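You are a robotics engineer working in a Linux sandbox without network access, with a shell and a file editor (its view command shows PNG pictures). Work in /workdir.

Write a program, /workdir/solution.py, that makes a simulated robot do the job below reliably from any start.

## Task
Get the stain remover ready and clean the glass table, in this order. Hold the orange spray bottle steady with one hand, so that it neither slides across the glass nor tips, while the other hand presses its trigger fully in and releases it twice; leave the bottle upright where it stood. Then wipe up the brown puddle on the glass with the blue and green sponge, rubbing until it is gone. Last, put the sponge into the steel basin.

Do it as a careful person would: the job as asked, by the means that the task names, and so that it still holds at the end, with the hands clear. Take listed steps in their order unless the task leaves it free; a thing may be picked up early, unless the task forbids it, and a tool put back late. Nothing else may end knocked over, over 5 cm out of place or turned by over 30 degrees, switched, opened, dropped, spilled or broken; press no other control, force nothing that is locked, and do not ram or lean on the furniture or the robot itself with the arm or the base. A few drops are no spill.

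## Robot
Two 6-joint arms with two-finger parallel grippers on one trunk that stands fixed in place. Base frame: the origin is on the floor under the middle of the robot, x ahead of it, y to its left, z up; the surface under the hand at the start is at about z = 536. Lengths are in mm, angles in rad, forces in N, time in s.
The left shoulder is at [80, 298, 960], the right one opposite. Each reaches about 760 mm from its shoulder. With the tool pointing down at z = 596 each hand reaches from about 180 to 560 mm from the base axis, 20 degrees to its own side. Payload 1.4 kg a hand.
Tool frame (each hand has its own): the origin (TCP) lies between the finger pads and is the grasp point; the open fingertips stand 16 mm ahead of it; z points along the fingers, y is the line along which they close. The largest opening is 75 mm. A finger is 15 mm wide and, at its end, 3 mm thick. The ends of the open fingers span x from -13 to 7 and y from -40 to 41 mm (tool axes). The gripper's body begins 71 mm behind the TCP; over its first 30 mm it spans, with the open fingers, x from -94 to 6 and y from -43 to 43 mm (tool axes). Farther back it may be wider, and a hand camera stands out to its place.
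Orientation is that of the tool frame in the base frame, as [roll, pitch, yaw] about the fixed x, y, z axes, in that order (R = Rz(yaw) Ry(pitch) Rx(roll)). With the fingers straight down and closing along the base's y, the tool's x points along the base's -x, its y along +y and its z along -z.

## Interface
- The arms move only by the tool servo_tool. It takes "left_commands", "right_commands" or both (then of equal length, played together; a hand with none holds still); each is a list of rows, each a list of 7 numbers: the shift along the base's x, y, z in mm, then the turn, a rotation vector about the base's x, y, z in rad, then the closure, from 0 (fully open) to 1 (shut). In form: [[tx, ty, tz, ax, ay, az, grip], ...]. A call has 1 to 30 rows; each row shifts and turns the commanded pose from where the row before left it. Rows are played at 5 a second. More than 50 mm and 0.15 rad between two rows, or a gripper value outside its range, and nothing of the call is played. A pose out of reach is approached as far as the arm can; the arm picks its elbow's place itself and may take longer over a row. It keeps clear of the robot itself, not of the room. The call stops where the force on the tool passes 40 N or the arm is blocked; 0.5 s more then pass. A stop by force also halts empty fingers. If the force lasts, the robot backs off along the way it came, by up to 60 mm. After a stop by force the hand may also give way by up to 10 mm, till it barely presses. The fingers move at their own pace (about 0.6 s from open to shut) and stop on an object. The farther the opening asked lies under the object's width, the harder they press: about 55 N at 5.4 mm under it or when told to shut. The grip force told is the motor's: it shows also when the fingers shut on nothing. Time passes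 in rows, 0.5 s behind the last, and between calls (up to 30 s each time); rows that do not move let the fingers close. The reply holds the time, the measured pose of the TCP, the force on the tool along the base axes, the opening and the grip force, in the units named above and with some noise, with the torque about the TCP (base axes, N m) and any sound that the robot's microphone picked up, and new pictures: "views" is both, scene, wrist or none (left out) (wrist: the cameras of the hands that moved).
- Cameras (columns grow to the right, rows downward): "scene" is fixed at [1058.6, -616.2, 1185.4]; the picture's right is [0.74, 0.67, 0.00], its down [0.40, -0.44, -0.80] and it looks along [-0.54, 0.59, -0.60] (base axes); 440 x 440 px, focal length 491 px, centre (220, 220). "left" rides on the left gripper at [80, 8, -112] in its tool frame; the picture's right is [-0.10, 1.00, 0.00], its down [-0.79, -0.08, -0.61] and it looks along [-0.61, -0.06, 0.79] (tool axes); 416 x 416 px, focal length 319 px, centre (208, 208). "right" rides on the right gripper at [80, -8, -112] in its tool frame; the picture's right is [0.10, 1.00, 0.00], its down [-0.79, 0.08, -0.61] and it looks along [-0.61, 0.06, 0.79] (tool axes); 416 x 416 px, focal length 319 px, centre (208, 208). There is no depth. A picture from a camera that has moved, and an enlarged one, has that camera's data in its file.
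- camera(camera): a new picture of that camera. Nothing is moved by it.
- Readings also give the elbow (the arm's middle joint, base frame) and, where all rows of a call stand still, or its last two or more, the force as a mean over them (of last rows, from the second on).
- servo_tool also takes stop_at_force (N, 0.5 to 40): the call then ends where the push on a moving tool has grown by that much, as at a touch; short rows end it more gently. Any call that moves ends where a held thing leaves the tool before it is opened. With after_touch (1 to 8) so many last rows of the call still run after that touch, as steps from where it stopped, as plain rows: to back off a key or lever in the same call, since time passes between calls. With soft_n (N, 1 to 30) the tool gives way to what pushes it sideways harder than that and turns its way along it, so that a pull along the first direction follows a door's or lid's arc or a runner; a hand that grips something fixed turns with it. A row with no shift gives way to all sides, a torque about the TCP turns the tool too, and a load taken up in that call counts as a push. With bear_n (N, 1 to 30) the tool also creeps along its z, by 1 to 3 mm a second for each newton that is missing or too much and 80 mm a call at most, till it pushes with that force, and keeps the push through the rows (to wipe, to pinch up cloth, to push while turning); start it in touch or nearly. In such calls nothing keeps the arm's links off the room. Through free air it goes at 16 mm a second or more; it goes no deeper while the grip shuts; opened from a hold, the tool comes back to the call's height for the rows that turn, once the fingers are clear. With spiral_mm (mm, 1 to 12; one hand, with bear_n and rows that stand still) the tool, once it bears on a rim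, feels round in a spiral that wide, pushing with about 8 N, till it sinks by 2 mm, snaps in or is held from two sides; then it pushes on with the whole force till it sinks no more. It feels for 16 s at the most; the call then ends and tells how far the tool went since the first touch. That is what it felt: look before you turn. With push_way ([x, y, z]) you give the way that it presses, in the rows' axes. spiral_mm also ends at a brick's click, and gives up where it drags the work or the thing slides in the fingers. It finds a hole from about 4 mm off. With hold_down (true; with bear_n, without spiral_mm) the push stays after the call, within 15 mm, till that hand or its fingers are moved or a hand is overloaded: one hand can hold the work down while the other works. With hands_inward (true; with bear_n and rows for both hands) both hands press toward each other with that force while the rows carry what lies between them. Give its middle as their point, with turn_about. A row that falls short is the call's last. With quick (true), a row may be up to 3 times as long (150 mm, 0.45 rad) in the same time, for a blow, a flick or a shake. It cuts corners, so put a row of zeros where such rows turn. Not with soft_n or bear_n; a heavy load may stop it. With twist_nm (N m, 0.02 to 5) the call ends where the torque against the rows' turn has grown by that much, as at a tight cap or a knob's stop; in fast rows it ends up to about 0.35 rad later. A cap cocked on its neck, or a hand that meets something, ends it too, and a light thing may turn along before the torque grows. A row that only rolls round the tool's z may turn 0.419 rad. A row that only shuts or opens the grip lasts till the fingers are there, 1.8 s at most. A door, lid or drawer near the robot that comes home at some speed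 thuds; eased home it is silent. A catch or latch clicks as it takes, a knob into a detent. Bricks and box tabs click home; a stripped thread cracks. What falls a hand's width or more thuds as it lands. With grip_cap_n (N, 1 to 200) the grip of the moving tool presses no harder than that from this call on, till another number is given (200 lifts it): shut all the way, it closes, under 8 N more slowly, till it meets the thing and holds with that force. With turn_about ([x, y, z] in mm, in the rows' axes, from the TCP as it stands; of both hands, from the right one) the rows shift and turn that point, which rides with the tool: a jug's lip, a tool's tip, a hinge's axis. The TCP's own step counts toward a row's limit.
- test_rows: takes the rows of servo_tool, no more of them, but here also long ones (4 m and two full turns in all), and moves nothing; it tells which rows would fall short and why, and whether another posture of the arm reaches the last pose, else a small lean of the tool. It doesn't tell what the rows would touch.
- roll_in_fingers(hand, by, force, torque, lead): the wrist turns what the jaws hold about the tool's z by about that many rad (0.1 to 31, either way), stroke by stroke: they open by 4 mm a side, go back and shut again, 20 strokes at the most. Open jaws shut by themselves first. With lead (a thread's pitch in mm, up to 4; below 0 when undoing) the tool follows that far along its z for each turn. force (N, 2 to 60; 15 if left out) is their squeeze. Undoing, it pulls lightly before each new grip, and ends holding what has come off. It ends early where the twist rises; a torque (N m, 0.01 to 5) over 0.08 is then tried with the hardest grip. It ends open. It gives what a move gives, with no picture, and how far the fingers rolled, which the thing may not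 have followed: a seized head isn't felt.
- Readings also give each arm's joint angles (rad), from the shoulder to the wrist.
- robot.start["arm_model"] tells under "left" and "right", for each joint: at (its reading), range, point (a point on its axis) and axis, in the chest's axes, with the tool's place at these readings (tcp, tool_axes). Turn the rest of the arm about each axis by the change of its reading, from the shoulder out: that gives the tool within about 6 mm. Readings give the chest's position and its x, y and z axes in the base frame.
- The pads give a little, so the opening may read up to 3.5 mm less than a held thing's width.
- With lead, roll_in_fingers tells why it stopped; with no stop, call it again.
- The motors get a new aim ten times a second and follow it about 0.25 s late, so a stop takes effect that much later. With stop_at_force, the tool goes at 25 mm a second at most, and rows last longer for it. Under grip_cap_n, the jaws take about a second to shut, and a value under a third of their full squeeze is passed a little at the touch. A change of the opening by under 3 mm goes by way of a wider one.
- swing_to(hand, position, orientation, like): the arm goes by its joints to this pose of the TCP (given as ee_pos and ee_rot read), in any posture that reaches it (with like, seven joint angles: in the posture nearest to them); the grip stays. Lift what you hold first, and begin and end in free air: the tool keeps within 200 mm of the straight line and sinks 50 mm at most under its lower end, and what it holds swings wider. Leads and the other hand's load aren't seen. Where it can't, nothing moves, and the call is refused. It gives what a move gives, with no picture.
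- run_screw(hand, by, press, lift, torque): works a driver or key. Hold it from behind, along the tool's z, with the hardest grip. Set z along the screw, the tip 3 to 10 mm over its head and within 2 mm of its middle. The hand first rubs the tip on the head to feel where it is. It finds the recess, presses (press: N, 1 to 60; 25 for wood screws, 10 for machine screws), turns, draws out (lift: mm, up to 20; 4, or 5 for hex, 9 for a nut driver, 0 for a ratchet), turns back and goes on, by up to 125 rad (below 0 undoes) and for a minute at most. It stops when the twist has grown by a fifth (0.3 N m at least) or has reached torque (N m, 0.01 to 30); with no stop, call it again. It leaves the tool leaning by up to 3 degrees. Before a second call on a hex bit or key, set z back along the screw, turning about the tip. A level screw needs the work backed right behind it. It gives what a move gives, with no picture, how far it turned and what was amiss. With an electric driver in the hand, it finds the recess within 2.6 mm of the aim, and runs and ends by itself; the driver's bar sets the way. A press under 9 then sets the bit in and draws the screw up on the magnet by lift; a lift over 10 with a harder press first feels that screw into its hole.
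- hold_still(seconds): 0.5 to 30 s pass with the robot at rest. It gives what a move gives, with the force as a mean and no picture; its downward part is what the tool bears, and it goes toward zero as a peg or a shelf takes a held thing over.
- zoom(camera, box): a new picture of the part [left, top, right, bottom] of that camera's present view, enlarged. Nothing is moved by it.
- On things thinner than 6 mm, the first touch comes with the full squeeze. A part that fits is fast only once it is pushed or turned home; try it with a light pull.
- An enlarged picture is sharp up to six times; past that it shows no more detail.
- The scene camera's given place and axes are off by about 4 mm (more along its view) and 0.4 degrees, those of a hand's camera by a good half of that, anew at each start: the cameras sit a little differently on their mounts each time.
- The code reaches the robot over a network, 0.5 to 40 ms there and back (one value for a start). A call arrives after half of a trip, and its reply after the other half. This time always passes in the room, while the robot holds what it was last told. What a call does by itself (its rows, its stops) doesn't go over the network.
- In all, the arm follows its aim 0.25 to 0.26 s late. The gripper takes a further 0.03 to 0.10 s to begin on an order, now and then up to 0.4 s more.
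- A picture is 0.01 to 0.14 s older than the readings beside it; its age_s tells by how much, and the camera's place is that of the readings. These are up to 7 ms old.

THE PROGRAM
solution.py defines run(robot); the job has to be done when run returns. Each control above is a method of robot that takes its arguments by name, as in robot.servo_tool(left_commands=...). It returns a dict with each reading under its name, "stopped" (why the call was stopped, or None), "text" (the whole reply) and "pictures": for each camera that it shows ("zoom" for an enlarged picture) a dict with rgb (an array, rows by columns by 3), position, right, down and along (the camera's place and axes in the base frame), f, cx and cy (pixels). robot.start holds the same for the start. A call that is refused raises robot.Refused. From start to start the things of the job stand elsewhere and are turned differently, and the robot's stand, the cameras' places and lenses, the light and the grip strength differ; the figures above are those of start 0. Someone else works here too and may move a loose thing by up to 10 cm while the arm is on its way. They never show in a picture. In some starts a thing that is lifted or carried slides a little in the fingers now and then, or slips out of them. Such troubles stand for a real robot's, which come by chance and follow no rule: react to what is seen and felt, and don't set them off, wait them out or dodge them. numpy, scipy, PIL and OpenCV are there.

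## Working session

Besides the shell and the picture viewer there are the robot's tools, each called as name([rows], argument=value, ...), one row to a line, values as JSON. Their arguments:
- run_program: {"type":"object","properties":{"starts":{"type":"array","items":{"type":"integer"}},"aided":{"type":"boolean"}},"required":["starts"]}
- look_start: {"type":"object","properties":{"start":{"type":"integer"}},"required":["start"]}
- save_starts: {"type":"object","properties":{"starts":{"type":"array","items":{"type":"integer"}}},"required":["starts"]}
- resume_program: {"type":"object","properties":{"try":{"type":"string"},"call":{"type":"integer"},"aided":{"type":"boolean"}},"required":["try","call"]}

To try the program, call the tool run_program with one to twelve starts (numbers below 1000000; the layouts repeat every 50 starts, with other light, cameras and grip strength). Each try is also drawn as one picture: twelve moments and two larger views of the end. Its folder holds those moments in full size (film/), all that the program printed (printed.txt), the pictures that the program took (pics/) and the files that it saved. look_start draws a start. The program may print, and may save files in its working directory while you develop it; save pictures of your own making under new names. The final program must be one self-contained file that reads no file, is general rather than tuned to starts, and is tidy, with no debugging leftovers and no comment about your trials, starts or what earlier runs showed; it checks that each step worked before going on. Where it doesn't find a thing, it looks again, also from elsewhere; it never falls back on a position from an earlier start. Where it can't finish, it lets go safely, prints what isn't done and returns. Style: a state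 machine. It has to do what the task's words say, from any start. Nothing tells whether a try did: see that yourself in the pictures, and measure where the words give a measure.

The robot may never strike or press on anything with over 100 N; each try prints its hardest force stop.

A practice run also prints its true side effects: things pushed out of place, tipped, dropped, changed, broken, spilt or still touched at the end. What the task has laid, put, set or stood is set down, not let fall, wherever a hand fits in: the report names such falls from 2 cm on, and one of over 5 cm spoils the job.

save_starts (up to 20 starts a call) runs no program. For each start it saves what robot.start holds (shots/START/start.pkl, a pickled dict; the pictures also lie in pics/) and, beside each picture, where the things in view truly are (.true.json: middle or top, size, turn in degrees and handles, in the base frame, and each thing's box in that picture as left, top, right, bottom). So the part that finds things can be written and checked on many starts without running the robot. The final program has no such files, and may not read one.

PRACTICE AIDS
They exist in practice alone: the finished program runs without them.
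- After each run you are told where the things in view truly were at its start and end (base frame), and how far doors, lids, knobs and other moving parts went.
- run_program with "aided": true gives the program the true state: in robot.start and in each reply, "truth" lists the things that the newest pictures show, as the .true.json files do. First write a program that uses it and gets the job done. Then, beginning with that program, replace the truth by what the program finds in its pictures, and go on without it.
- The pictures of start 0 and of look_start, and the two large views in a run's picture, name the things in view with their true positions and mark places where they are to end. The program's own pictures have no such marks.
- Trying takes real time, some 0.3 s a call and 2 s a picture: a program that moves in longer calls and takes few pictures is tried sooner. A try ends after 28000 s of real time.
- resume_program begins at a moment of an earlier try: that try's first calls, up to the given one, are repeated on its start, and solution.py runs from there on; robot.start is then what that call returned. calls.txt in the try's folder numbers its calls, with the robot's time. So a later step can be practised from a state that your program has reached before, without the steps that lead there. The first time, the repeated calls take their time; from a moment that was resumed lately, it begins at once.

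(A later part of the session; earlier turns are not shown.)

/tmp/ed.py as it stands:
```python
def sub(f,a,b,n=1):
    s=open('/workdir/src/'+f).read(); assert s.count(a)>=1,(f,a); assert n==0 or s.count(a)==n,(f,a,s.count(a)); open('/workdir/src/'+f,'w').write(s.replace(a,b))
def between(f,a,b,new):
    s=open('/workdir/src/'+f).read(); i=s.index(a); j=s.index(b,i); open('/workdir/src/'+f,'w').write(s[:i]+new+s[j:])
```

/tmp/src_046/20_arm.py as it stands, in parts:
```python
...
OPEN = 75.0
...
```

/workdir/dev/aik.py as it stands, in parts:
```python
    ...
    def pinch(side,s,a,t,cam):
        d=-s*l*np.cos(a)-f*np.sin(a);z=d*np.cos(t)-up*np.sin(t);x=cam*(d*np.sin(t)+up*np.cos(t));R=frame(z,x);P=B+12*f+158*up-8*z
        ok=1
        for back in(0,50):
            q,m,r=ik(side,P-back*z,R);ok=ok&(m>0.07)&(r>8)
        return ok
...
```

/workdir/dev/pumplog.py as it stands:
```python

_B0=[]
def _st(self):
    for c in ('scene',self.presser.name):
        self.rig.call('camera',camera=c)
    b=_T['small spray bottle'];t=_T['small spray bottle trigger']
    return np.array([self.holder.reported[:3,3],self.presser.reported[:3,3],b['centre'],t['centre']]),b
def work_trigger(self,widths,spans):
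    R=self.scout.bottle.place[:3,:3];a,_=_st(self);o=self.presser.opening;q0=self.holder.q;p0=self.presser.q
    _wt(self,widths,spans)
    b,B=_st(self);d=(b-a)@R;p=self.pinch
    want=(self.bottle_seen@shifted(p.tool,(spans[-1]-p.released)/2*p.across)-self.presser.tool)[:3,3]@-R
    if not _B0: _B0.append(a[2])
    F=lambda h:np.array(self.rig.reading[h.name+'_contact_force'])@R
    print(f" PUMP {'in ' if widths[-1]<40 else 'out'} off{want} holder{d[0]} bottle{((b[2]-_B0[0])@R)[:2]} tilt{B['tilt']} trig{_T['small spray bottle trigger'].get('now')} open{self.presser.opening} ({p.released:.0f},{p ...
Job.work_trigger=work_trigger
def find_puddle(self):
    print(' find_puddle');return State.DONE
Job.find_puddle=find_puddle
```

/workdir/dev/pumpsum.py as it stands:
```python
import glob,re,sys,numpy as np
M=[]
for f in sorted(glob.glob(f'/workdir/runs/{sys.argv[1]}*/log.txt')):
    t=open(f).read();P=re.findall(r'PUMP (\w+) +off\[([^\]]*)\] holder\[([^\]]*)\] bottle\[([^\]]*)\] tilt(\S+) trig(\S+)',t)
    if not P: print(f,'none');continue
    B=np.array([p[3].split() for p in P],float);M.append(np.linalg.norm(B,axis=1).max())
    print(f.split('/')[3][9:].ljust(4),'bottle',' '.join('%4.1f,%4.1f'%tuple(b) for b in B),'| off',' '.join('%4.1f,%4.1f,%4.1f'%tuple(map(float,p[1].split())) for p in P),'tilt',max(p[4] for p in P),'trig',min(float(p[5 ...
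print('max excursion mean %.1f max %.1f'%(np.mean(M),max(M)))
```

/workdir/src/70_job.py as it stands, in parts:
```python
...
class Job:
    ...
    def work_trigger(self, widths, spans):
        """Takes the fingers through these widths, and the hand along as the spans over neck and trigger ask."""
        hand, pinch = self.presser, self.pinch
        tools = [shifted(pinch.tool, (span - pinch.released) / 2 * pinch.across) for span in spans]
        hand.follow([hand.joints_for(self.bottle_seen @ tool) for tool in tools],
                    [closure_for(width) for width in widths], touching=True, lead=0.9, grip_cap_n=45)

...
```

run_program(starts=[22,21,105,102,101,25,0,111], aided=true)

```text
start 22: the program ran to its end; ended at 91 s after 82 calls; force stops 0; side effects: sponge was laid on the spill, not wiped over it; picture: runs/047_start22/film.png
truly, at the start (base frame, mm): small spray bottle middle [562.0, 96.0, 648.0], turned 57.0 degrees; small spray bottle trigger middle [545.0, 71.0, 716.0], turned to -0.0 degrees (shut 0.0, open 20.0); sponge middle [455.0, 252.0, 552.0]; steel basin middle [535.0, -279.0, 575.0], turned 144.0 degrees
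truly, at the end (base frame, mm): small spray bottle middle [568.0, 99.0, 648.0], turned 57.0 degrees; small spray bottle trigger middle [551.0, 73.0, 716.0], turned to -0.0 degrees (shut 0.0, open 20.0); sponge middle [455.0, 252.0, 552.0]; steel basin middle [535.0, -279.0, 575.0], turned 144.0 degrees
truly, parts that move: small spray bottle trigger turns from 0 (shut) to 20 (open) degrees: -0 at the start, -0 to 20 on the way, -0 at the end
Not done: the puddle is not gone; the sponge is not in the basin.

start 21: the program ran to its end; ended at 87 s after 75 calls; force stops 0; side effects: sponge was laid on the spill, not wiped over it; picture: runs/047_start21/film.png
truly, at the start (base frame, mm): small spray bottle middle [410.0, -121.0, 648.0], turned 152.0 degrees; small spray bottle trigger middle [437.0, -135.0, 716.0], turned to -0.0 degrees (shut 0.0, open 20.0); sponge middle [626.0, 228.0, 552.0]; steel basin middle [676.0, -208.0, 575.0], turned 2.0 degrees
truly, at the end (base frame, mm): small spray bottle middle [409.0, -121.0, 648.0], turned 153.0 degrees; small spray bottle trigger middle [436.0, -135.0, 716.0], turned to -0.0 degrees (shut 0.0, open 20.0); sponge middle [626.0, 228.0, 552.0]; steel basin middle [676.0, -208.0, 575.0], turned 2.0 degrees
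truly, parts that move: small spray bottle trigger turns from 0 (shut) to 20 (open) degrees: -0 at the start, -0 to 20 on the way, -0 at the end
Not done: the puddle is not gone; the sponge is not in the basin.

start 105: the program ran to its end; ended at 104 s after 80 calls; force stops 0; side effects: sponge was laid on the spill, not wiped over it; picture: runs/047_start105/film.png
truly, at the start (base frame, mm): small spray bottle middle [508.0, -33.0, 648.0], turned -51.0 degrees; small spray bottle trigger middle [489.0, -9.0, 716.0], turned to -0.0 degrees (shut 0.0, open 20.0); sponge middle [537.0, 186.0, 552.0]; steel basin middle [678.0, -243.0, 575.0], turned 69.0 degrees
truly, at the end (base frame, mm): small spray bottle middle [512.0, -33.0, 648.0], turned -51.0 degrees; small spray bottle trigger middle [493.0, -9.0, 716.0], turned to -0.0 degrees (shut 0.0, open 20.0); sponge middle [537.0, 186.0, 552.0]; steel basin middle [678.0, -243.0, 575.0], turned 69.0 degrees
truly, parts that move: small spray bottle trigger turns from 0 (shut) to 20 (open) degrees: -0 at the start, -0 to 20 on the way, -0 at the end
Not done: the puddle is not gone; the sponge is not in the basin.

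start 102: the program ran to its end; ended at 78 s after 75 calls; force stops 0; side effects: sponge was laid on the spill, not wiped over it; picture: runs/047_start102/film.png
truly, at the start (base frame, mm): small spray bottle middle [602.0, 59.0, 648.0], turned 176.0 degrees; small spray bottle trigger middle [633.0, 57.0, 716.0], turned to -0.0 degrees (shut 0.0, open 20.0); sponge middle [578.0, 272.0, 552.0]; steel basin middle [570.0, -215.0, 575.0], turned 32.0 degrees
truly, at the end (base frame, mm): small spray bottle middle [606.0, 65.0, 648.0], turned 178.0 degrees; small spray bottle trigger middle [637.0, 64.0, 716.0], turned to -0.0 degrees (shut 0.0, open 20.0); sponge middle [578.0, 272.0, 552.0]; steel basin middle [570.0, -215.0, 575.0], turned 32.0 degrees
truly, parts that move: small spray bottle trigger turns from 0 (shut) to 20 (open) degrees: -0 at the start, -0 to 20 on the way, -0 at the end
Not done: the puddle is not gone; the sponge is not in the basin.

start 101: the program ran to its end; ended at 101 s after 92 calls; force stops 0; side effects: sponge was laid on the spill, not wiped over it; picture: runs/047_start101/film.png
truly, at the start (base frame, mm): small spray bottle middle [434.0, -18.0, 648.0], turned 135.0 degrees; small spray bottle trigger middle [456.0, -40.0, 716.0], turned to -0.0 degrees (shut 0.0, open 20.0); sponge middle [524.0, 149.0, 552.0]; steel basin middle [487.0, -317.0, 575.0], turned -162.0 degrees
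truly, at the end (base frame, mm): small spray bottle middle [425.0, -18.0, 648.0], turned 136.0 degrees; small spray bottle trigger middle [447.0, -39.0, 716.0], turned to -0.0 degrees (shut 0.0, open 20.0); sponge middle [524.0, 149.0, 552.0]; steel basin middle [487.0, -317.0, 575.0], turned -162.0 degrees
truly, parts that move: small spray bottle trigger turns from 0 (shut) to 20 (open) degrees: -0 at the start, -0 to 20 on the way, -0 at the end
Not done: the puddle is not gone; the sponge is not in the basin.

start 25: the program ran to its end; ended at 104 s after 93 calls; force stops 0; side effects: sponge was laid on the spill, not wiped over it; picture: runs/047_start25/film.png
truly, at the start (base frame, mm): small spray bottle middle [641.0, 29.0, 648.0], turned 131.0 degrees; small spray bottle trigger middle [660.0, 6.0, 716.0], turned to -0.0 degrees (shut 0.0, open 20.0); sponge middle [572.0, 240.0, 552.0]; steel basin middle [526.0, -212.0, 575.0], turned 99.0 degrees
truly, at the end (base frame, mm): small spray bottle middle [639.0, 27.0, 648.0], turned 130.0 degrees; small spray bottle trigger middle [659.0, 3.0, 716.0], turned to -0.0 degrees (shut 0.0, open 20.0); sponge middle [572.0, 240.0, 552.0]; steel basin middle [526.0, -212.0, 575.0], turned 99.0 degrees
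truly, parts that move: small spray bottle trigger turns from 0 (shut) to 20 (open) degrees: -0 at the start, -0 to 20 on the way, -0 at the end
Not done: the puddle is not gone; the sponge is not in the basin.

start 0: the program ran to its end; ended at 88 s after 86 calls; force stops 0; side effects: sponge was laid on the spill, not wiped over it; picture: runs/047_start0/film.png
truly, at the start (base frame, mm): small spray bottle middle [575.0, 165.0, 648.0], turned -177.0 degrees; small spray bottle trigger middle [605.0, 167.0, 716.0], turned to -0.0 degrees (shut 0.0, open 20.0); sponge middle [509.0, 298.0, 552.0]; steel basin middle [723.0, -215.0, 575.0], turned 119.0 degrees
truly, at the end (base frame, mm): small spray bottle middle [572.0, 171.0, 648.0], turned -176.0 degrees; small spray bottle trigger middle [603.0, 173.0, 716.0], turned to -0.0 degrees (shut 0.0, open 20.0); sponge middle [509.0, 298.0, 552.0]; steel basin middle [723.0, -215.0, 575.0], turned 119.0 degrees
truly, parts that move: small spray bottle trigger turns from 0 (shut) to 20 (open) degrees: -0 at the start, -0 to 20 on the way, -0 at the end
Not done: the puddle is not gone; the sponge is not in the basin.

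start 111: the program ran to its end; ended at 99 s after 84 calls; force stops 0; side effects: sponge was laid on the spill, not wiped over it; picture: runs/047_start111/film.png
truly, at the start (base frame, mm): small spray bottle middle [489.0, 36.0, 648.0], turned -26.0 degrees; small spray bottle trigger middle [462.0, 49.0, 716.0], turned to -0.0 degrees (shut 0.0, open 20.0); sponge middle [404.0, 296.0, 552.0]; steel basin middle [526.0, -327.0, 575.0], turned -136.0 degrees
truly, at the end (base frame, mm): small spray bottle middle [485.0, 32.0, 648.0], turned -27.0 degrees; small spray bottle trigger middle [458.0, 46.0, 716.0], turned to -0.0 degrees (shut 0.0, open 20.0); sponge middle [404.0, 296.0, 552.0]; steel basin middle [526.0, -327.0, 575.0], turned -136.0 degrees
truly, parts that move: small spray bottle trigger turns from 0 (shut) to 20 (open) degrees: -0 at the start, -0 to 20 on the way, -0 at the end
Not done: the puddle is not gone; the sponge is not in the basin.
```

```bash
cd /workdir; python3 dev/pumpsum.py 047
```

```text
0    bottle  1.0,-0.0 -1.8, 3.1 -0.8, 4.0 -2.7, 6.1 | off  1.9,-0.0,-0.7  1.2, 1.5,-0.0  1.7, 0.2, 0.5  1.5,-0.1, 1.7 tilt 0 trig 20.0 
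101  bottle  0.7,-0.7 -2.9,-2.8 -3.6,-2.1 -6.4,-4.9 | off  0.2,-0.1,-1.5  0.4,-1.1, 0.7 -0.7, 0.2,-2.0 -2.7, 0.9,-3.8 tilt 1 trig 20.0 
102  bottle  0.9, 1.1  0.9, 2.1  0.8, 3.1  1.7, 4.1 | off  2.5,-0.9,-0.2  0.3, 0.9,-1.2  2.7, 0.1,-1.9  0.9, 1.0,-0.1 tilt 1 trig 20.0 
105  bottle  1.4, 0.2 -2.7,-1.7  0.2,-1.4 -3.3,-2.5 | off -0.8, 1.7,-1.9  1.1,-0.4,-1.5 -0.8, 1.9,-2.8 -0.1, 1.0, 0.1 tilt 1 trig 20.0 
111  bottle  2.2,-0.0  0.5, 3.6  3.2, 2.6  1.4, 4.0 | off  0.4, 0.6,-1.3  1.8, 0.1,-2.1  1.7,-0.2,-1.2  1.9,-0.6,-1.5 tilt 1 trig 20.0 
21   bottle -0.5, 0.9 -2.2,-0.1 -1.4, 0.4 -3.1,-0.6 | off  2.3, 1.8, 1.0 -1.4, 0.4,-0.8  1.5, 1.1,-0.8 -0.4, 0.6,-0.9 tilt 1 trig 20.0 
22   bottle -2.8, 0.6 -3.6, 0.1 -2.2,-0.2 -4.7, 1.7 | off -2.6,-1.9,-1.0 -1.3,-1.9,-2.4 -1.0,-3.1,-3.5 -0.3,-1.4,-1.8 tilt 1 trig 20.0 
25   bottle  0.1,-1.4  0.1,-1.4  0.2,-2.8  0.9,-2.1 | off  0.0,-1.0,-1.4 -1.0,-2.2,-1.6 -0.0,-2.4,-1.6  0.3,-1.4,-1.5 tilt 0 trig 20.0 
max excursion mean 4.8 max 8.1
```

```bash
cd /workdir; PYTHONPATH=/tmp python3 - <<'E'
from ed import *
between('70_job.py','        widths = np.append(np.arange(hand.opening + 3.5','        if not fully_in','''        travel = (pinch.released - pinch.pressed) * np.array([1, 2, 3, 3, 3, 3, 3]) / 3
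        spans = np.minimum(pinch.pressed + travel + 4.5, pinch.released + 2)
        self.work_trigger([30, 30, *hand.opening + travel, OPEN], [pinch.pressed + 1, pinch.pressed + 1, *spans, spans[-1]])
''')
E
./build.sh src/[0-9]* dev/log.py dev/pumplog.py
```

```text
(no output)
```

run_program(starts=[22,105,102,101,0,111], aided=true)

```text
start 22: the program ran to its end; ended at 99 s after 87 calls; force stops 0; side effects: sponge was laid on the spill, not wiped over it; picture: runs/048_start22/film.png
truly, at the start (base frame, mm): small spray bottle middle [562.0, 96.0, 648.0], turned 57.0 degrees; small spray bottle trigger middle [545.0, 71.0, 716.0], turned to -0.0 degrees (shut 0.0, open 20.0); sponge middle [455.0, 252.0, 552.0]; steel basin middle [535.0, -279.0, 575.0], turned 144.0 degrees
truly, at the end (base frame, mm): small spray bottle middle [566.0, 97.0, 648.0], turned 56.0 degrees; small spray bottle trigger middle [549.0, 71.0, 716.0], turned to -0.0 degrees (shut 0.0, open 20.0); sponge middle [455.0, 252.0, 552.0]; steel basin middle [535.0, -279.0, 575.0], turned 144.0 degrees
truly, parts that move: small spray bottle trigger turns from 0 (shut) to 20 (open) degrees: -0 at the start, -0 to 20 on the way, -0 at the end
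Not done: the puddle is not gone; the sponge is not in the basin.

start 105: the program ran to its end; ended at 108 s after 78 calls; force stops 0; side effects: sponge was laid on the spill, not wiped over it; picture: runs/048_start105/film.png
truly, at the start (base frame, mm): small spray bottle middle [508.0, -33.0, 648.0], turned -51.0 degrees; small spray bottle trigger middle [489.0, -9.0, 716.0], turned to -0.0 degrees (shut 0.0, open 20.0); sponge middle [537.0, 186.0, 552.0]; steel basin middle [678.0, -243.0, 575.0], turned 69.0 degrees
truly, at the end (base frame, mm): small spray bottle middle [513.0, -32.0, 648.0], turned -50.0 degrees; small spray bottle trigger middle [494.0, -8.0, 716.0], turned to -0.0 degrees (shut 0.0, open 20.0); sponge middle [537.0, 186.0, 552.0]; steel basin middle [678.0, -243.0, 575.0], turned 69.0 degrees
truly, parts that move: small spray bottle trigger turns from 0 (shut) to 20 (open) degrees: -0 at the start, -0 to 20 on the way, -0 at the end
Not done: the puddle is not gone; the sponge is not in the basin.

start 102: the program ran to its end; ended at 81 s after 76 calls; force stops 0; side effects: sponge was laid on the spill, not wiped over it; picture: runs/048_start102/film.png
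truly, at the start (base frame, mm): small spray bottle middle [602.0, 59.0, 648.0], turned 176.0 degrees; small spray bottle trigger middle [633.0, 57.0, 716.0], turned to -0.0 degrees (shut 0.0, open 20.0); sponge middle [578.0, 272.0, 552.0]; steel basin middle [570.0, -215.0, 575.0], turned 32.0 degrees
truly, at the end (base frame, mm): small spray bottle middle [601.0, 64.0, 648.0], turned 177.0 degrees; small spray bottle trigger middle [631.0, 62.0, 716.0], turned to -0.0 degrees (shut 0.0, open 20.0); sponge middle [578.0, 272.0, 552.0]; steel basin middle [570.0, -215.0, 575.0], turned 32.0 degrees
truly, parts that move: small spray bottle trigger turns from 0 (shut) to 20 (open) degrees: -0 at the start, -0 to 20 on the way, -0 at the end
Not done: the puddle is not gone; the sponge is not in the basin.

start 101: the program ran to its end; ended at 98 s after 82 calls; force stops 0; side effects: sponge was laid on the spill, not wiped over it; picture: runs/048_start101/film.png
truly, at the start (base frame, mm): small spray bottle middle [434.0, -18.0, 648.0], turned 135.0 degrees; small spray bottle trigger middle [456.0, -40.0, 716.0], turned to -0.0 degrees (shut 0.0, open 20.0); sponge middle [524.0, 149.0, 552.0]; steel basin middle [487.0, -317.0, 575.0], turned -162.0 degrees
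truly, at the end (base frame, mm): small spray bottle middle [428.0, -19.0, 648.0], turned 136.0 degrees; small spray bottle trigger middle [450.0, -40.0, 716.0], turned to -0.0 degrees (shut 0.0, open 20.0); sponge middle [524.0, 149.0, 552.0]; steel basin middle [487.0, -317.0, 575.0], turned -162.0 degrees
truly, parts that move: small spray bottle trigger turns from 0 (shut) to 20 (open) degrees: -0 at the start, -0 to 20 on the way, -0 at the end
Not done: the puddle is not gone; the sponge is not in the basin.

start 0: the program ran to its end; ended at 90 s after 82 calls; force stops 0; side effects: sponge was laid on the spill, not wiped over it; picture: runs/048_start0/film.png
truly, at the start (base frame, mm): small spray bottle middle [575.0, 165.0, 648.0], turned -177.0 degrees; small spray bottle trigger middle [605.0, 167.0, 716.0], turned to -0.0 degrees (shut 0.0, open 20.0); sponge middle [509.0, 298.0, 552.0]; steel basin middle [723.0, -215.0, 575.0], turned 119.0 degrees
truly, at the end (base frame, mm): small spray bottle middle [574.0, 170.0, 648.0], turned -176.0 degrees; small spray bottle trigger middle [605.0, 172.0, 716.0], turned to -0.0 degrees (shut 0.0, open 20.0); sponge middle [509.0, 298.0, 552.0]; steel basin middle [723.0, -215.0, 575.0], turned 119.0 degrees
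truly, parts that move: small spray bottle trigger turns from 0 (shut) to 20 (open) degrees: -0 at the start, -0 to 20 on the way, -0 at the end
Not done: the puddle is not gone; the sponge is not in the basin.

start 111: the program ran to its end; ended at 102 s after 80 calls; force stops 0; side effects: sponge was laid on the spill, not wiped over it; picture: runs/048_start111/film.png
truly, at the start (base frame, mm): small spray bottle middle [489.0, 36.0, 648.0], turned -26.0 degrees; small spray bottle trigger middle [462.0, 49.0, 716.0], turned to -0.0 degrees (shut 0.0, open 20.0); sponge middle [404.0, 296.0, 552.0]; steel basin middle [526.0, -327.0, 575.0], turned -136.0 degrees
truly, at the end (base frame, mm): small spray bottle middle [487.0, 33.0, 648.0], turned -27.0 degrees; small spray bottle trigger middle [460.0, 47.0, 716.0], turned to -0.0 degrees (shut 0.0, open 20.0); sponge middle [404.0, 296.0, 552.0]; steel basin middle [526.0, -327.0, 575.0], turned -136.0 degrees
truly, parts that move: small spray bottle trigger turns from 0 (shut) to 20 (open) degrees: -0 at the start, -0 to 20 on the way, -0 at the end
Not done: the puddle is not gone; the sponge is not in the basin.
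```

```bash
cd /workdir; python3 dev/pumpsum.py 048
```

```text
0    bottle  1.0,-0.1  0.1, 2.0  0.2, 3.0 -0.8, 4.0 | off  2.0,-0.2, 0.6  0.0, 0.8, 0.3  1.1, 0.3,-0.1  0.4, 0.7, 0.6 tilt 1 trig 20.0 
101  bottle  2.8,-0.0 -1.4,-1.4 -1.4,-1.4 -2.1,-3.5 | off  2.6,-1.4, 0.8 -1.0, 0.7,-1.6 -0.7, 0.4,-2.0 -2.4, 0.3,-1.1 tilt 0 trig 20.0 
102  bottle -0.1, 1.0 -0.1, 2.0 -1.2, 2.9 -1.3, 3.9 | off  2.2, 0.5, 1.2 -0.3, 1.1,-2.9  1.5, 0.8,-2.8 -1.1, 1.1,-3.5 tilt 1 trig 20.0 
105  bottle  0.0, 0.0 -1.9,-2.3 -0.5,-2.2 -1.7,-3.7 | off -1.2, 1.3,-0.8 -0.4, 0.7,-0.9  0.0, 2.0,-4.3  0.5, 1.6,-5.6 tilt 1 trig 20.0 
111  bottle  2.7,-0.9  1.4, 1.8  3.2, 2.6  0.9, 2.7 | off -0.2,-0.6,-2.7  0.9,-0.6,-3.8  1.1, 0.3,-3.2  2.4,-0.8,-2.7 tilt 0 trig 20.0 
22   bottle  0.0, 0.0 -1.9, 1.1 -1.4, 0.3 -2.5, 2.0 | off -0.1,-1.9,-1.6 -0.4,-0.8,-0.2 -1.1,-2.5,-0.8 -1.1,-0.9, 0.1 tilt 1 trig 20.0 
max excursion mean 3.9 max 4.1
```

```bash
cd /workdir; wc -l src/*; cat build.sh; awk 'length>120 {print FILENAME": "FNR}' src/*; cat src/70_job.py
```

```text
    7 src/00_head.py
  101 src/10_geometry.py
  197 src/20_arm.py
  354 src/30_vision.py
  131 src/40_finding.py
  298 src/50_motion.py
  177 src/60_grasps.py
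  137 src/62_sponge.py
  166 src/65_scout.py
  341 src/70_job.py
 1909 total
#!/bin/bash
cd /workdir; cat "$@" > solution.py; python3 -m py_compile solution.py
src/70_job.py: 221
# --------------------------------------------------------------------------- the job

class State(enum.Enum):
    SURVEY = "finding the things"
    AIM = "bringing both hands to the bottle"
    HOLD = "taking hold of the bottle"
    PINCH = "reaching for the trigger"
    PUMP = "working the trigger"
    RELEASE = "letting go of the bottle"
    FIND_PUDDLE = "finding the puddle"
    PICK = "picking up the sponge"
    WIPE = "wiping"
    HAND_OVER = "setting the sponge down for the other hand"
    INSPECT = "looking for remains"
    STOW = "putting the sponge into the basin"
    VERIFY = "checking the result"
    DONE = "done"


class Job:
    """Each state checks its own work and names the next. After a setback the hands let go and survey anew."""

    PRESSES, MOST_WIPES, MOST_VISITS, MOST_SETBACKS = 2, 5, 20, 5

    def __init__(self, robot):
        self.rig = Rig(robot)
        self.scout = Scout(self.rig)
        self.retreats, self.attempts = {}, {}
        self.holder = self.presser = self.hold = self.pinch = self.bottle_seen = None
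        self.carrier = self.picked_at = self.region = self.stains = None
        self.presses = self.wipes = 0
        self.bottle_stayed, self.rubbed, self.stowed = True, False, False

    def run(self):
        steps = {State.SURVEY: self.survey, State.AIM: self.aim, State.HOLD: self.take_hold,
                 State.PINCH: self.reach_trigger, State.PUMP: self.pump, State.RELEASE: self.release,
                 State.FIND_PUDDLE: self.find_puddle, State.PICK: self.pick, State.WIPE: self.wipe,
                 State.HAND_OVER: self.hand_over, State.INSPECT: self.inspect, State.STOW: self.stow,
                 State.VERIFY: self.verify}
        state, visits, setbacks = State.SURVEY, collections.Counter(), collections.Counter()
        while state is not State.DONE and visits[state] < self.MOST_VISITS and setbacks[state] < self.MOST_SETBACKS:
            visits[state] += 1
            try:
                state = steps[state]()
            except Setback as setback:
                print(f"Setback while {state.value}: {setback}")
                setbacks[state] += 1
                self.recover()
                state = State.SURVEY
        self.let_go()
        self.report()

    def recover(self):
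        """Notes the grasps that were tried, so that others come first next time, and takes the hands away."""
        for hand in [*self.attempts]:
            hand.tried.append(self.attempts.pop(hand))
        with contextlib.suppress(Setback):
            self.scout.glance()
        self.let_go()

    def report(self):
        aims = {"the trigger is not pressed twice": self.presses == self.PRESSES,
                "the bottle has not stayed in its place": self.bottle_stayed,
                "the puddle is not gone": self.stains is not None and not len(self.stains),
                "the sponge is not in the basin": self.stowed}
        missed = [text for text, met in aims.items() if not met]
        print("Not done: " + "; ".join(missed) + "." if missed else "The job is done.")

    # ---- moves that several states share

    def come_near(self, hand, thing, grasp, spared=()):
        """Brings the hand to where it sees the whole thing, clear of the spared balls, and corrects it by that.

        Tells whether the thing has kept its place; if the scene camera shows it elsewhere, that place is noted.
        """
        tool, obstacles = thing.place @ grasp.tool, self.scout.obstacles()
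        self.attempts[hand] = tool
        crowd = np.vstack([obstacles, self.rig.other(hand).balls(), *spared])
        ways = reachable(hand, viewpoints(hand, thing, tool), pose(), 0, OPEN, crowd, least_room=0.03, least_gap=4)
        hand.travel_to_first([way.grasp.tool for way in ways], obstacles)
        sighted = self.scout.sight_again(thing)
        if sighted and thing.offset(sighted.place) > 15:
            thing.place = sighted.place
            return False
        seen = hand.recognise(thing.shape, thing.place)
        if not sighted and thing.offset(levelled(seen, hand.tool[:3, 3])) > 35 + 5 * len(hand.tried):
            raise Setback("the thing has been moved")
        hand.correct(seen, thing.place)
        return True

    def home_in(self, hand, thing, grasp, standoffs, leeway):
        """Steers the open hand onto the grasp by its camera, and gives the place at which it sees the thing."""
        tool = self.attempts[hand] = thing.place @ grasp.tool
        hand.travel(backed(tool, standoffs[0] + 15), self.scout.obstacles())
        self.retreats[hand] = -55 * tool[:3, 2]
        seen = hand.recognise(thing.shape, thing.place)
        if distance(seen @ grasp.tool, tool) > 35:
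            raise Setback("the thing has been moved")
        for standoff in (*standoffs, 0):
            hand.glide(backed(seen @ grasp.tool, standoff), 8, tolerance=1.0 + 0.02 * standoff)
            seen = hand.recognise(thing.shape, seen, roughly=False)
        return hand.settle(thing.shape, seen, grasp.tool, leeway)

    def set_down(self, hand, tool):
        """Lowers the sponge till it bears at this tool pose, opens the hand and lifts that clear."""
        shape, grasp = hand.load.shape, hand.load.grasp
        hand.glide(raised(tool, 10))
        hand.glide(raised(tool, -4), 4, touching=True)
        self.scout.sponge = Thing(shape, tool @ np.linalg.inv(grasp))
        self.back_off(hand)
        self.scout.park(hand)

    def back_off(self, hand):
        """Opens the hand and draws it back from what it is at."""
        hand.load = None
        if hand in self.retreats:
            retreat = self.retreats.pop(hand)
            hand.rest()
            hand.set_jaws(OPEN)
            hand.withdraw(retreat)

    def let_go(self):
        """Sets down what is held and takes the hands away, the one that came last first; parks the upper first."""
        for hand in [*reversed(self.retreats)]:
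            with contextlib.suppress(Setback):
                if hand.load and hand.holds():
                    hand.withdraw(20 * UP)
                    hand.travel(raised(self.picked_at, LIFT), self.scout.obstacles())
                    self.set_down(hand, self.picked_at)
            with contextlib.suppress(Setback):
                if hand.load and hand.holds():
                    hand.glide(raised(hand.tool, self.picked_at[2, 3] - hand.tool[2, 3]), 4, touching=True)
            with contextlib.suppress(Setback):
                self.back_off(hand)
        for hand in 2 * sorted(self.rig.hands, key=lambda hand: -apply(hand.tool, Arm.WRIST)[2]):
            with contextlib.suppress(Setback):
                self.scout.park(hand)

    def check_grip(self, hand):
        if not hand.holds():
            raise Setback(f"the sponge is not in the {hand.name} hand")

    # ---- states

    def survey(self):
        for hand in self.rig.hands:
            self.scout.park(hand)
        self.scout.find_bottle()
        self.scout.find_basin()
        self.scout.find_sponge()
        if self.presses < self.PRESSES:
            return State.AIM
        return State.FIND_PUDDLE if self.region is None else State.INSPECT if self.rubbed else State.PICK

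    def aim(self):
        """Shares out the work and brings both hands near, the pressing one first, since the other may bar its way."""
        self.let_go()
        bottle, obstacles = self.scout.bottle, self.scout.obstacles(but=self.scout.bottle)
        plans = [(holder, presser, *plan) for holder, presser in itertools.permutations(self.rig.hands)
                 for plan in plan_pumping(holder, presser, bottle.place, obstacles)]
        if not plans:
            raise Setback("the hands do not both reach the bottle")
        self.holder, self.presser, self.hold, self.pinch, _ = max(plans, key=last)
        way_in = (bottle.place @ self.hold.grasp.tool)[:3, 2]
        approach = [self.hold.balls - [*back * way_in, 0] for back in (0, 35, 70)]
        for hand, grasp, spared in ((self.presser, self.pinch, approach), (self.holder, self.hold.grasp, [])):
            if not self.come_near(hand, bottle, grasp, spared):
                return State.AIM
        return State.HOLD

    def take_hold(self):
        """Refines the plan, now that the cameras have told how the arms truly lie, and grips the spray head."""
        hand, bottle, waiting = self.holder, self.scout.bottle, self.presser.balls()
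        plans = plan_pumping(hand, self.presser, bottle.place, self.scout.obstacles(but=bottle))
        plans = [(hold, pinch, score - 3 * angle(hold.grasp.tool, self.hold.grasp.tool) -
                  3 * angle(pinch.tool, self.pinch.tool))
                 for hold, pinch, score in plans if gaps(hold.balls, waiting).min() > 10]
        self.hold, self.pinch, _ = max(plans, key=last, default=(self.hold, self.pinch, 0))
        hand.correct(self.home_in(hand, bottle, self.hold.grasp, (40,), HOLD_LEEWAY), bottle.place)
        hand.rest()
        hand.set_jaws(0, force=50)
        self.check_hold()
        return State.PINCH

    def check_hold(self):
        if abs(self.holder.opening - HEAD_WIDTH) > 4 or self.holder.squeeze < 10:
            raise Setback("the bottle is not held by its head")

    def reach_trigger(self):
        """Chooses the pinch anew, now that both arms' true places are known, and puts the fingers round it."""
        hand, bottle = self.presser, self.scout.bottle
        hand.correct(hand.recognise(BOTTLE, bottle.place), bottle.place)
        hold = replace(self.hold, balls=self.holder.balls(), read=self.holder.arm.balls(self.holder.q, HEAD_WIDTH))
        options = teamed(hold, pinches_beside(hand, bottle.place, self.scout.obstacles(but=bottle)))
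        options.sort(key=lambda option: 3 * angle(option[0].tool, self.pinch.tool) - last(option))
        self.pinch = next((pinch for pinch, _ in options[:20] if hand.can_enter(bottle.place @ pinch.tool)), self.pinch)
        self.bottle_seen = self.home_in(hand, bottle, self.pinch, (40, 22), PINCH_LEEWAY)
        return State.PUMP

    def work_trigger(self, widths, spans):
        """Takes the fingers through these widths, and the hand along as the spans over neck and trigger ask."""
        hand, pinch = self.presser, self.pinch
        tools = [shifted(pinch.tool, (span - pinch.released) / 2 * pinch.across) for span in spans]
        hand.follow([hand.joints_for(self.bottle_seen @ tool) for tool in tools],
                    [closure_for(width) for width in widths], touching=True, lead=0.9, grip_cap_n=45)

    def pump(self):
        """One stroke, in steps of over 3 mm, since the jaws reach a nearer width by way of a wider one.

        On the way back the hand keeps ahead, or the trigger's spring would push the bottle after the finger.
        """
        hand, pinch = self.presser, self.pinch
        self.check_hold()
        hand.set_jaws(pinch.released + 6)
        widths = np.append(np.arange(pinch.released + 1, 34, -5), 30)
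        self.work_trigger(widths, np.clip(widths + 1.5, pinch.pressed - 1, pinch.released))
        fully_in = hand.squeeze > 25 and 35 < hand.opening < pinch.pressed + 1.5
        self.presses += fully_in
        travel = (pinch.released - pinch.pressed) * np.array([1, 2, 3, 3, 3, 3, 3]) / 3
        spans = np.minimum(pinch.pressed + travel + 4.5, pinch.released + 2)
        self.work_trigger([30, 30, *hand.opening + travel, OPEN], [pinch.pressed + 1, pinch.pressed + 1, *spans, spans[-1]])
        if not fully_in:
            raise Setback("the trigger did not go fully in")
        if hand.opening < pinch.released + 4:
            raise Setback("the trigger is not released")
        if self.presses == self.PRESSES:
            return State.RELEASE
        seen = hand.recognise(BOTTLE, self.bottle_seen, roughly=False)
        if distance(seen @ pinch.tool, self.bottle_seen @ pinch.tool) > 4:
            self.bottle_seen = hand.settle(BOTTLE, seen, pinch.tool, PINCH_LEEWAY)
        return State.PUMP

    def release(self):
        self.back_off(self.presser)
        self.back_off(self.holder)
        stood = self.scout.bottle.place
        seen = self.holder.recognise(BOTTLE, stood)
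        self.bottle_stayed = distance(seen, stood) < 15 and angle(seen, stood) < 0.2
        self.let_go()
        return State.FIND_PUDDLE if self.bottle_stayed else State.SURVEY

    def find_puddle(self):
        self.region, self.stains = self.scout.find_puddle()
        return State.PICK

    def plan_wipe(self, hand, load, points):
        margin = max(24 - 4 * self.wipes, 10)
        return plan_wipe(hand, load, points, self.scout.obstacles(but=self.scout.sponge), margin)

    def plan_stowing(self, hand, load):
        return plan_stowing(hand, load, self.scout.basin, self.scout.obstacles(but=self.scout.sponge))

    def pick(self):
        sponge, obstacles = self.scout.sponge, self.scout.obstacles(but=self.scout.sponge)
        if len(self.stains) and self.wipes < self.MOST_WIPES:
            then, use = State.WIPE, functools.partial(self.plan_wipe, points=self.stains[::4])
        else:
            then, use = State.STOW, self.plan_stowing
        plan = plan_pick(self.rig.hands, sponge, obstacles, use)
        if not plan:
            then, plan = State.HAND_OVER, plan_pick(self.rig.hands, sponge, obstacles, lambda hand, load: [0])
        if not plan:
            raise Setback("no hand reaches the sponge")
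        hand, grasp, _ = plan
        self.scout.park(self.rig.other(hand))
        if not self.come_near(hand, sponge, grasp) or hand.room(sponge.place @ grasp.tool) < 0.03:
            return State.PICK
        seen = self.home_in(hand, sponge, grasp, (35,), SPONGE_LEEWAY)
        hand.rest()
        hand.level_on(seen)
        self.carrier, self.picked_at, self.retreats[hand] = hand, hand.tool, 70 * UP
        hand.set_jaws(held_width(sponge.shape), force=200)
        hand.load, self.scout.sponge = grasp.load, None
        hand.withdraw(LIFT * UP)
        self.check_grip(hand)
        return then

    def wipe(self):
        hand, points = self.carrier, self.stains
        self.scout.glance()
        depth = min(7 + 3 * self.wipes, 14)
        for _ in range(3):
            plan = self.plan_wipe(hand, hand.load, points) if len(points) else None
            if not plan or not plan[1].any():
                break
            tools, covered, _ = plan
            hand.travel(raised(tools[0], LIFT), self.scout.obstacles())
            hand.glide(raised(tools[0], 8))
            hand.glide(raised(tools[0], -depth), 4, touching=True)
            hand.follow([hand.joints_for(raised(tool, -depth)) for tool in tools], touching=True)
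            hand.glide(raised(tools[-1], LIFT))
            self.check_grip(hand)
            points = points[~covered]
        self.wipes, self.rubbed = self.wipes + 1, True
        return State.HAND_OVER

    def hand_over(self):
        giver, scout = self.carrier, self.scout
        taker, obstacles = self.rig.other(giver), scout.obstacles()
        takings = list(sponge_grasps(giver.load.shape, leans=[0]))
        takings = [replace(grasp, merit=grasp.merit + last(plan)) for grasp in takings
                   if (plan := self.plan_stowing(taker, grasp.load))] or takings
        wet = Stains.GRID[self.region]
        ground = np.vstack([wet, apply(scout.basin.place, ring(0, 60, 60)), scout.bottle.place[:3, 3],
                            self.picked_at[:3, 3]])
        places = plan_handover(giver, taker, takings, ground, wet, obstacles)
        above = giver.travel_to_first([raised(place @ giver.load.grasp, LIFT) for place in places], obstacles)
        self.check_grip(giver)
        self.set_down(giver, raised(above, -LIFT))
        scout.find_sponge()
        return State.INSPECT

    def inspect(self):
        self.stains, self.rubbed = self.scout.find_remains(self.region), False
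        return State.PICK

    def stow(self):
        hand, scout = self.carrier, self.scout
        basin = scout.basin
        plan = self.plan_stowing(hand, hand.load)
        if not plan:
            raise Setback(f"the {hand.name} hand does not reach into the basin")
        hand.travel(raised(plan[0], OVER_RIM), scout.obstacles())
        self.check_grip(hand)
        scout.glance()
        if distance(scout.basin.place, basin.place) > 15:
            return State.STOW
        self.retreats[hand] = OVER_RIM * UP
        self.set_down(hand, plan[0])
        return State.VERIFY

    def verify(self):
        self.scout.glance()
        self.stowed = self.scout.sponge_is_in_basin()
        if not self.stowed:
            raise Setback("the sponge does not show in the basin")
        return State.DONE


def run(robot):
    Job(robot).run()
```

```bash
cd /workdir; cat src/00_head.py src/10_geometry.py src/20_arm.py
```

```text
"""Prime a spray bottle with two hands, wipe up a puddle with a sponge and put the sponge into a basin.

The scene camera finds the things. Each hand then homes in with its own camera by fitting the thing's outline,
which also tells how far the soft arm lies from where it reads. The job itself is the state machine `Job`.
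Lengths are in mm, angles in rad and forces in N, in the robot's base frame unless told otherwise.
"""

import collections
import contextlib
import enum
import functools
import itertools
import operator
import re
from dataclasses import dataclass, replace

import cv2
import numpy as np
from scipy.optimize import least_squares
from scipy.spatial import ConvexHull
from scipy.spatial.distance import cdist
from scipy.spatial.transform import Rotation

TABLE_Z = 536.0
X, Y, UP = np.eye(3)
last = operator.itemgetter(-1)


# --------------------------------------------------------------------------- geometry

def pose(rotation=None, position=(0, 0, 0)):
    """A 4 x 4 rigid transform."""
    result = np.eye(4)
    if rotation is not None:
        result[:3, :3] = rotation
    result[:3, 3] = position
    return result


def turn(vector):
    return Rotation.from_rotvec(np.asarray(vector, float)).as_matrix()


def turn_between(first, second):
    """The rotation vector that takes the first pose's axes to the second's."""
    return Rotation.from_matrix(second[:3, :3] @ first[:3, :3].T).as_rotvec()


def tool_axes(z, x):
    return np.column_stack([x, np.cross(z, x), z])


def apply(transform, points):
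    return np.asarray(points, float) @ transform[:3, :3].T + transform[:3, 3]


def swung(transform, pivot, first, second, share=1.0):
    """The pose turned about the pivot by this share of the turn that takes the first direction to the second."""
    axis = np.cross(first, second)
    size = np.linalg.norm(axis) + 1e-12
    rotation = turn(share * np.arctan2(size, np.dot(first, second)) * axis / size)
    return pose(rotation, pivot - rotation @ pivot) @ transform


def shifted(transform, offset):
    return pose(transform[:3, :3], transform[:3, 3] + offset)


def backed(tool, distance):
    """The tool pose drawn back along its fingers."""
    return shifted(tool, -distance * tool[:3, 2])


def raised(transform, height):
    return shifted(transform, height * UP)


def standing(x, y, yaw):
    return pose(turn(yaw * UP), (x, y, TABLE_Z))


def pointing_down(position, yaw=0.0):
    return pose(turn(yaw * UP) @ tool_axes(-UP, -X), position)


def levelled(place, pivot):
    """Where a thing stands on the table, if it shows at this place to a camera that leans about the pivot."""
    upright = swung(place, pivot, place[:3, 2], UP)
    return standing(*upright[:2, 3], heading(upright))


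def heading(transform):
    return np.arctan2(transform[1, 0], transform[0, 0])


def between(first, second, share):
    return pose(turn(share * turn_between(first, second)) @ first[:3, :3],
                first[:3, 3] + share * (second[:3, 3] - first[:3, 3]))


def distance(first, second):
    return float(np.linalg.norm(first[:3, 3] - second[:3, 3]))


def angle(first, second):
    return float(np.linalg.norm(turn_between(first, second)))


# --------------------------------------------------------------------------- arm model

JOINTS = [0, 1, 3, 4, 5, 6]
OPEN = 75.0


def hand_balls(opening, side):
    """Balls (x, y, z, radius) that cover a hand, in its tool frame; the first four are the fingertips."""
    finger = [(1, 2, 10, 7), (-4, 3, -4, 11), (-4, 6, -26, 12), (-26, 6, -28, 12),
              (-8, 14, -55, 17), (-42, 14, -56, 17), (-78, 14, -62, 17)]
    balls = [(x, s * (opening / 2 + y), z, r) for x, y, z, r in finger for s in (-1, 1)]
    balls += [(x, y, -82, 20) for x in (-12, -44, -76) for y in (-25, 25)]
    balls += [(-44, 0, -115, 32), (-82, 0, -104, 18), (-44, 0, -160, 35),
              (15, 0, -128, 10), (48, 4 * side, -127, 12), (85, 8 * side, -126, 19)]
    return np.array(balls, float)


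class Arm:
    """Closed-form kinematics of one arm: base yaw, three pitch joints, wrist yaw and roll."""

    UPPER, FORE, FORE_BEND = 264.0, 252.2, np.arctan2(60, 245)
    SHOULDER, LINK, WRIST = 20.0, 74.0, np.array([-44.0, 0.0, -166.3])
    STEADY_SPAN = UPPER + FORE - 3
    HOUSING = np.array([(-70, 0, 0, 35), (-66, 0, -18, 33), (-35, 0, -4, 39), (0, 0, -36, 36)], float)

    def __init__(self, start, name):
        model = start["arm_model"][name]
        self.side = 1 if name == "left" else -1
        self.low, self.high = np.array(model["range"])[JOINTS].T
        self.root = np.array(start["chest position"]) + [*model["point"][0][:2], 0.0]

    def solve(self, tool):
        """The joint angles for a tool pose, and the room (rad) left to the limits and to a stretched, unsteady arm."""
        x, z = tool[:3, 0], tool[:3, 2]
        wrist = apply(tool, self.WRIST) - self.root
        azimuth = np.arctan2(wrist[1], wrist[0])
        out = np.array([np.cos(azimuth), np.sin(azimuth), 0.0])
        pitch = np.arctan2(-z[2], z @ out)
        yaw = np.arcsin(np.clip(z[1] * out[0] - z[0] * out[1], -1, 1))
        reach = np.hypot(wrist[0], wrist[1]) - self.SHOULDER - self.LINK * np.cos(pitch)
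        rise = wrist[2] + self.LINK * np.sin(pitch)
        span = np.hypot(reach, rise)
        a, b = self.UPPER, self.FORE
        shoulder = np.pi / 2 - np.arctan2(rise, reach) - np.arccos(
            np.clip((a * a + span * span - b * b) / (2 * a * span), -1, 1))
        elbow = self.FORE_BEND + np.arccos(np.clip((span * span - a * a - b * b) / (2 * a * b), -1, 1))
        under = -np.sin(pitch) * out - np.cos(pitch) * UP
        roll = np.arctan2(np.cross(under, x) @ z, under @ x)
        q = np.array([-self.side * azimuth, shoulder, elbow, pitch - shoulder - elbow + np.pi / 2,
                      np.pi / 2 + self.side * yaw, -self.side * roll])
        room = min((q - self.low).min(), (self.high - q).min(), (self.STEADY_SPAN - span) / 100, 1.45 - abs(yaw))
        return q, room

    def nearest(self, tool):
        """The joint angles for a tool pose, which may lean a little at the edge of the reach; else None."""
        q, room = self.solve(tool)
        if room > 0.04:
            return q

        def misfit(trial):
            reached = self.tool(trial)
            return np.concatenate([reached[:3, 3] - tool[:3, 3], 40 * turn_between(reached, tool)])

        low, high = self.low + 0.04, self.high - 0.04
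        low[2] = self.FORE_BEND + 0.3
        fit = least_squares(misfit, np.clip(q, low, high), bounds=(low, high))
        return fit.x if np.linalg.norm(fit.fun) < 10 else None

    def chain(self, q):
        """The tool pose, the pose of the wrist's housing, and shoulder, elbow, forearm corner and bend as points."""
        azimuth = -self.side * q[0]
        out = np.array([np.cos(azimuth), np.sin(azimuth), 0.0])
        left = np.array([-out[1], out[0], 0.0])

        def along(pitch):
            return np.cos(pitch) * out - np.sin(pitch) * UP

        fore = q[1] + q[2] - np.pi / 2
        pitch, yaw, roll = fore + q[3], self.side * (q[4] - np.pi / 2), -self.side * q[5]
        shoulder = self.root + self.SHOULDER * out
        elbow = shoulder + self.UPPER * along(q[1] - np.pi / 2)
        bend = elbow + self.FORE * along(fore - self.FORE_BEND)
        wrist = bend + self.LINK * along(pitch)
        z, under = np.cos(yaw) * along(pitch) + np.sin(yaw) * left, along(pitch + np.pi / 2)
        axes = tool_axes(z, np.cos(roll) * under + np.sin(roll) * np.cross(z, under))
        housing, corner = pose(tool_axes(along(pitch), under), wrist), bend - 200 * along(fore)
        return pose(axes, wrist - axes @ self.WRIST), housing, (shoulder, elbow, corner, bend)

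    def tool(self, q):
        return self.chain(q)[0]

    def slack(self, q):
        """How far (rad) friction lets each joint trail its aim; at the shoulder that grows with the reach."""
        reach = np.linalg.norm((apply(self.tool(q), self.WRIST) - self.root)[:2])
        return np.array([3.0, 3.6 + 0.0225 * reach, 6.5, 3.3, 3.0, 5.0]) / 1000

    def inward(self, place):
        """The level direction from this place toward the shoulder."""
        way = (self.root - place[:3, 3]) * [1, 1, 0]
        return way / np.linalg.norm(way)

    def balls(self, q, opening=OPEN, load=None):
        """Balls that cover the hand, what it holds (given in the tool frame) and the links."""
        tool, housing, (shoulder, elbow, corner, bend) = self.chain(q)
        hand = hand_balls(opening, self.side)
        if load is not None:
            hand = np.vstack([hand, load])
        links = [(*bend, 46), (*elbow, 52)]
        links += [(*(bend + s * (corner - bend)), 40) for s in (0.25, 0.5, 0.75, 1.0)]
        links += [(*(elbow + s * (shoulder - elbow)), 48) for s in (0.25, 0.5)]
        return np.vstack([placed(tool, hand), placed(housing, self.HOUSING), links])


def placed(transform, balls):
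    return np.column_stack([apply(transform, balls[:, :3]), balls[:, 3]])


def gaps(balls, obstacles):
    """How far each obstacle ball is from the nearest of these balls."""
    return (cdist(balls[:, :3], obstacles[:, :3]) - balls[:, None, 3]).min(0) - obstacles[:, 3]


def clearances(balls, obstacles):
    """The room to each obstacle ball, and then to the table, its sides and the robot's chest and column."""
    centres, radii = balls[:, :3], balls[:, 3]
    table = centres[:, 2] - TABLE_Z
    sides = 560 - np.abs(centres[:, 1])
    chest = np.linalg.norm(np.maximum(np.abs(centres - (20, 0, 838)) - (150, 430, 38), 0), axis=1)
    column = np.hypot(centres[:, 0], centres[:, 1]) - 85
    return np.concatenate([gaps(balls, obstacles), [(room - radii).min() for room in (table, sides, chest, column)]])


def unblocked(eye, points, balls):
    """Which points show from the eye past these balls."""
    rays, centres = points - eye, balls[:, :3] - eye
    outside = np.linalg.norm(centres, axis=1) > balls[:, 3] + 5
    shares = np.clip(rays @ centres.T / (rays ** 2).sum(1)[:, None], 0, 1)
    misses = np.linalg.norm(shares[..., None] * rays[:, None] - centres, axis=2)
    return ~((misses < balls[:, 3]) & outside).any(1)


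def plan_routes(arm, begin, end, clearance, margin=25.0):
    """Routes from begin to end, each as joint angles in small steps, along which `clearance(q)` keeps the margin.

    An obstacle that is nearer than the margin to an end of the route may be that near close to this end.
    """
    def leg(first, second):
        steps = int(np.abs(second - first).max() / 0.04) + 1
        return [first + (second - first) * k / steps for k in range(1, steps + 1)]

    ends = [(arm.tool(q), clearance(q)) for q in (begin, end)]

    def is_clear(q):
        tool = arm.tool(q)
        needed = np.min([room - 2 + 0.15 * distance(tool, at) for at, room in ends], axis=0)
        return (clearance(q) >= np.minimum(needed, margin)).all()

    def near(tool, height, inwards):
        for inward in inwards:
            q, room = arm.solve(shifted(tool, height * UP + inward * arm.inward(tool)))
            if room > 0.05:
                return [q]
        return []

    def over(*heights):
        return [q for (at, _), height in zip(ends, heights) if height for q in near(at, height, (0, 40, 80))]

    def grow(tree, target):
        """Extends the nearest branch toward the target as far as that is clear, and gives the branch."""
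        branch = min(tree, key=lambda stops: np.linalg.norm(stops[-1] - target))
        steps = list(itertools.takewhile(is_clear, leg(branch[-1], target)))
        tree += [[*branch, q] for q in steps[::-4]]
        return [*branch, *steps[-1:]]

    def shortened(stops):
        """The fewest of these stops, without the first and the last, that keep the route clear."""
        reach = next(k for k in range(len(stops) - 1, 0, -1) if k == 1 or all(map(is_clear, leg(stops[0], stops[k]))))
        return [] if reach == len(stops) - 1 else [stops[reach], *shortened(stops[reach:])]

    def detours():
        yield from (over(*heights) for heights in ((0, 0), (0, 60), (60, 0), (60, 60)))
        for inward, shares in itertools.product((50, -50, 100, -100, 150), ([0.5], [0.25, 0.75])):
            yield [q for s in shares for q in near(arm.tool(begin + s * (end - begin)), 0, [inward])]
        yield from (over(*heights) for heights in ((0, 130), (130, 0), (130, 130), (220, 220), (300, 300)))
        chance, trees = np.random.default_rng(0), ([[begin]], [[end]])
        for attempt in range(1500):
            target = begin + chance.uniform(-0.1, 1.1) * (end - begin) + chance.normal(0, 0.2 + attempt % 500 / 1200, 6)
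            if arm.solve(arm.tool(target))[1] > 0.1 and (np.clip(target, arm.low, arm.high) == target).all():
                first = grow(trees[attempt % 2], target)
                second = grow(trees[1 - attempt % 2], first[-1])
                if np.allclose(first[-1], second[-1]):
                    yield shortened(second + first[-2::-1] if attempt % 2 else first + second[-2::-1])

    for stops in detours():
        path = [q for a, b in itertools.pairwise([begin, *stops, end]) for q in leg(a, b)]
        if all(map(is_clear, [*stops, *path[::2], *path[1::2]])):
            yield path
```

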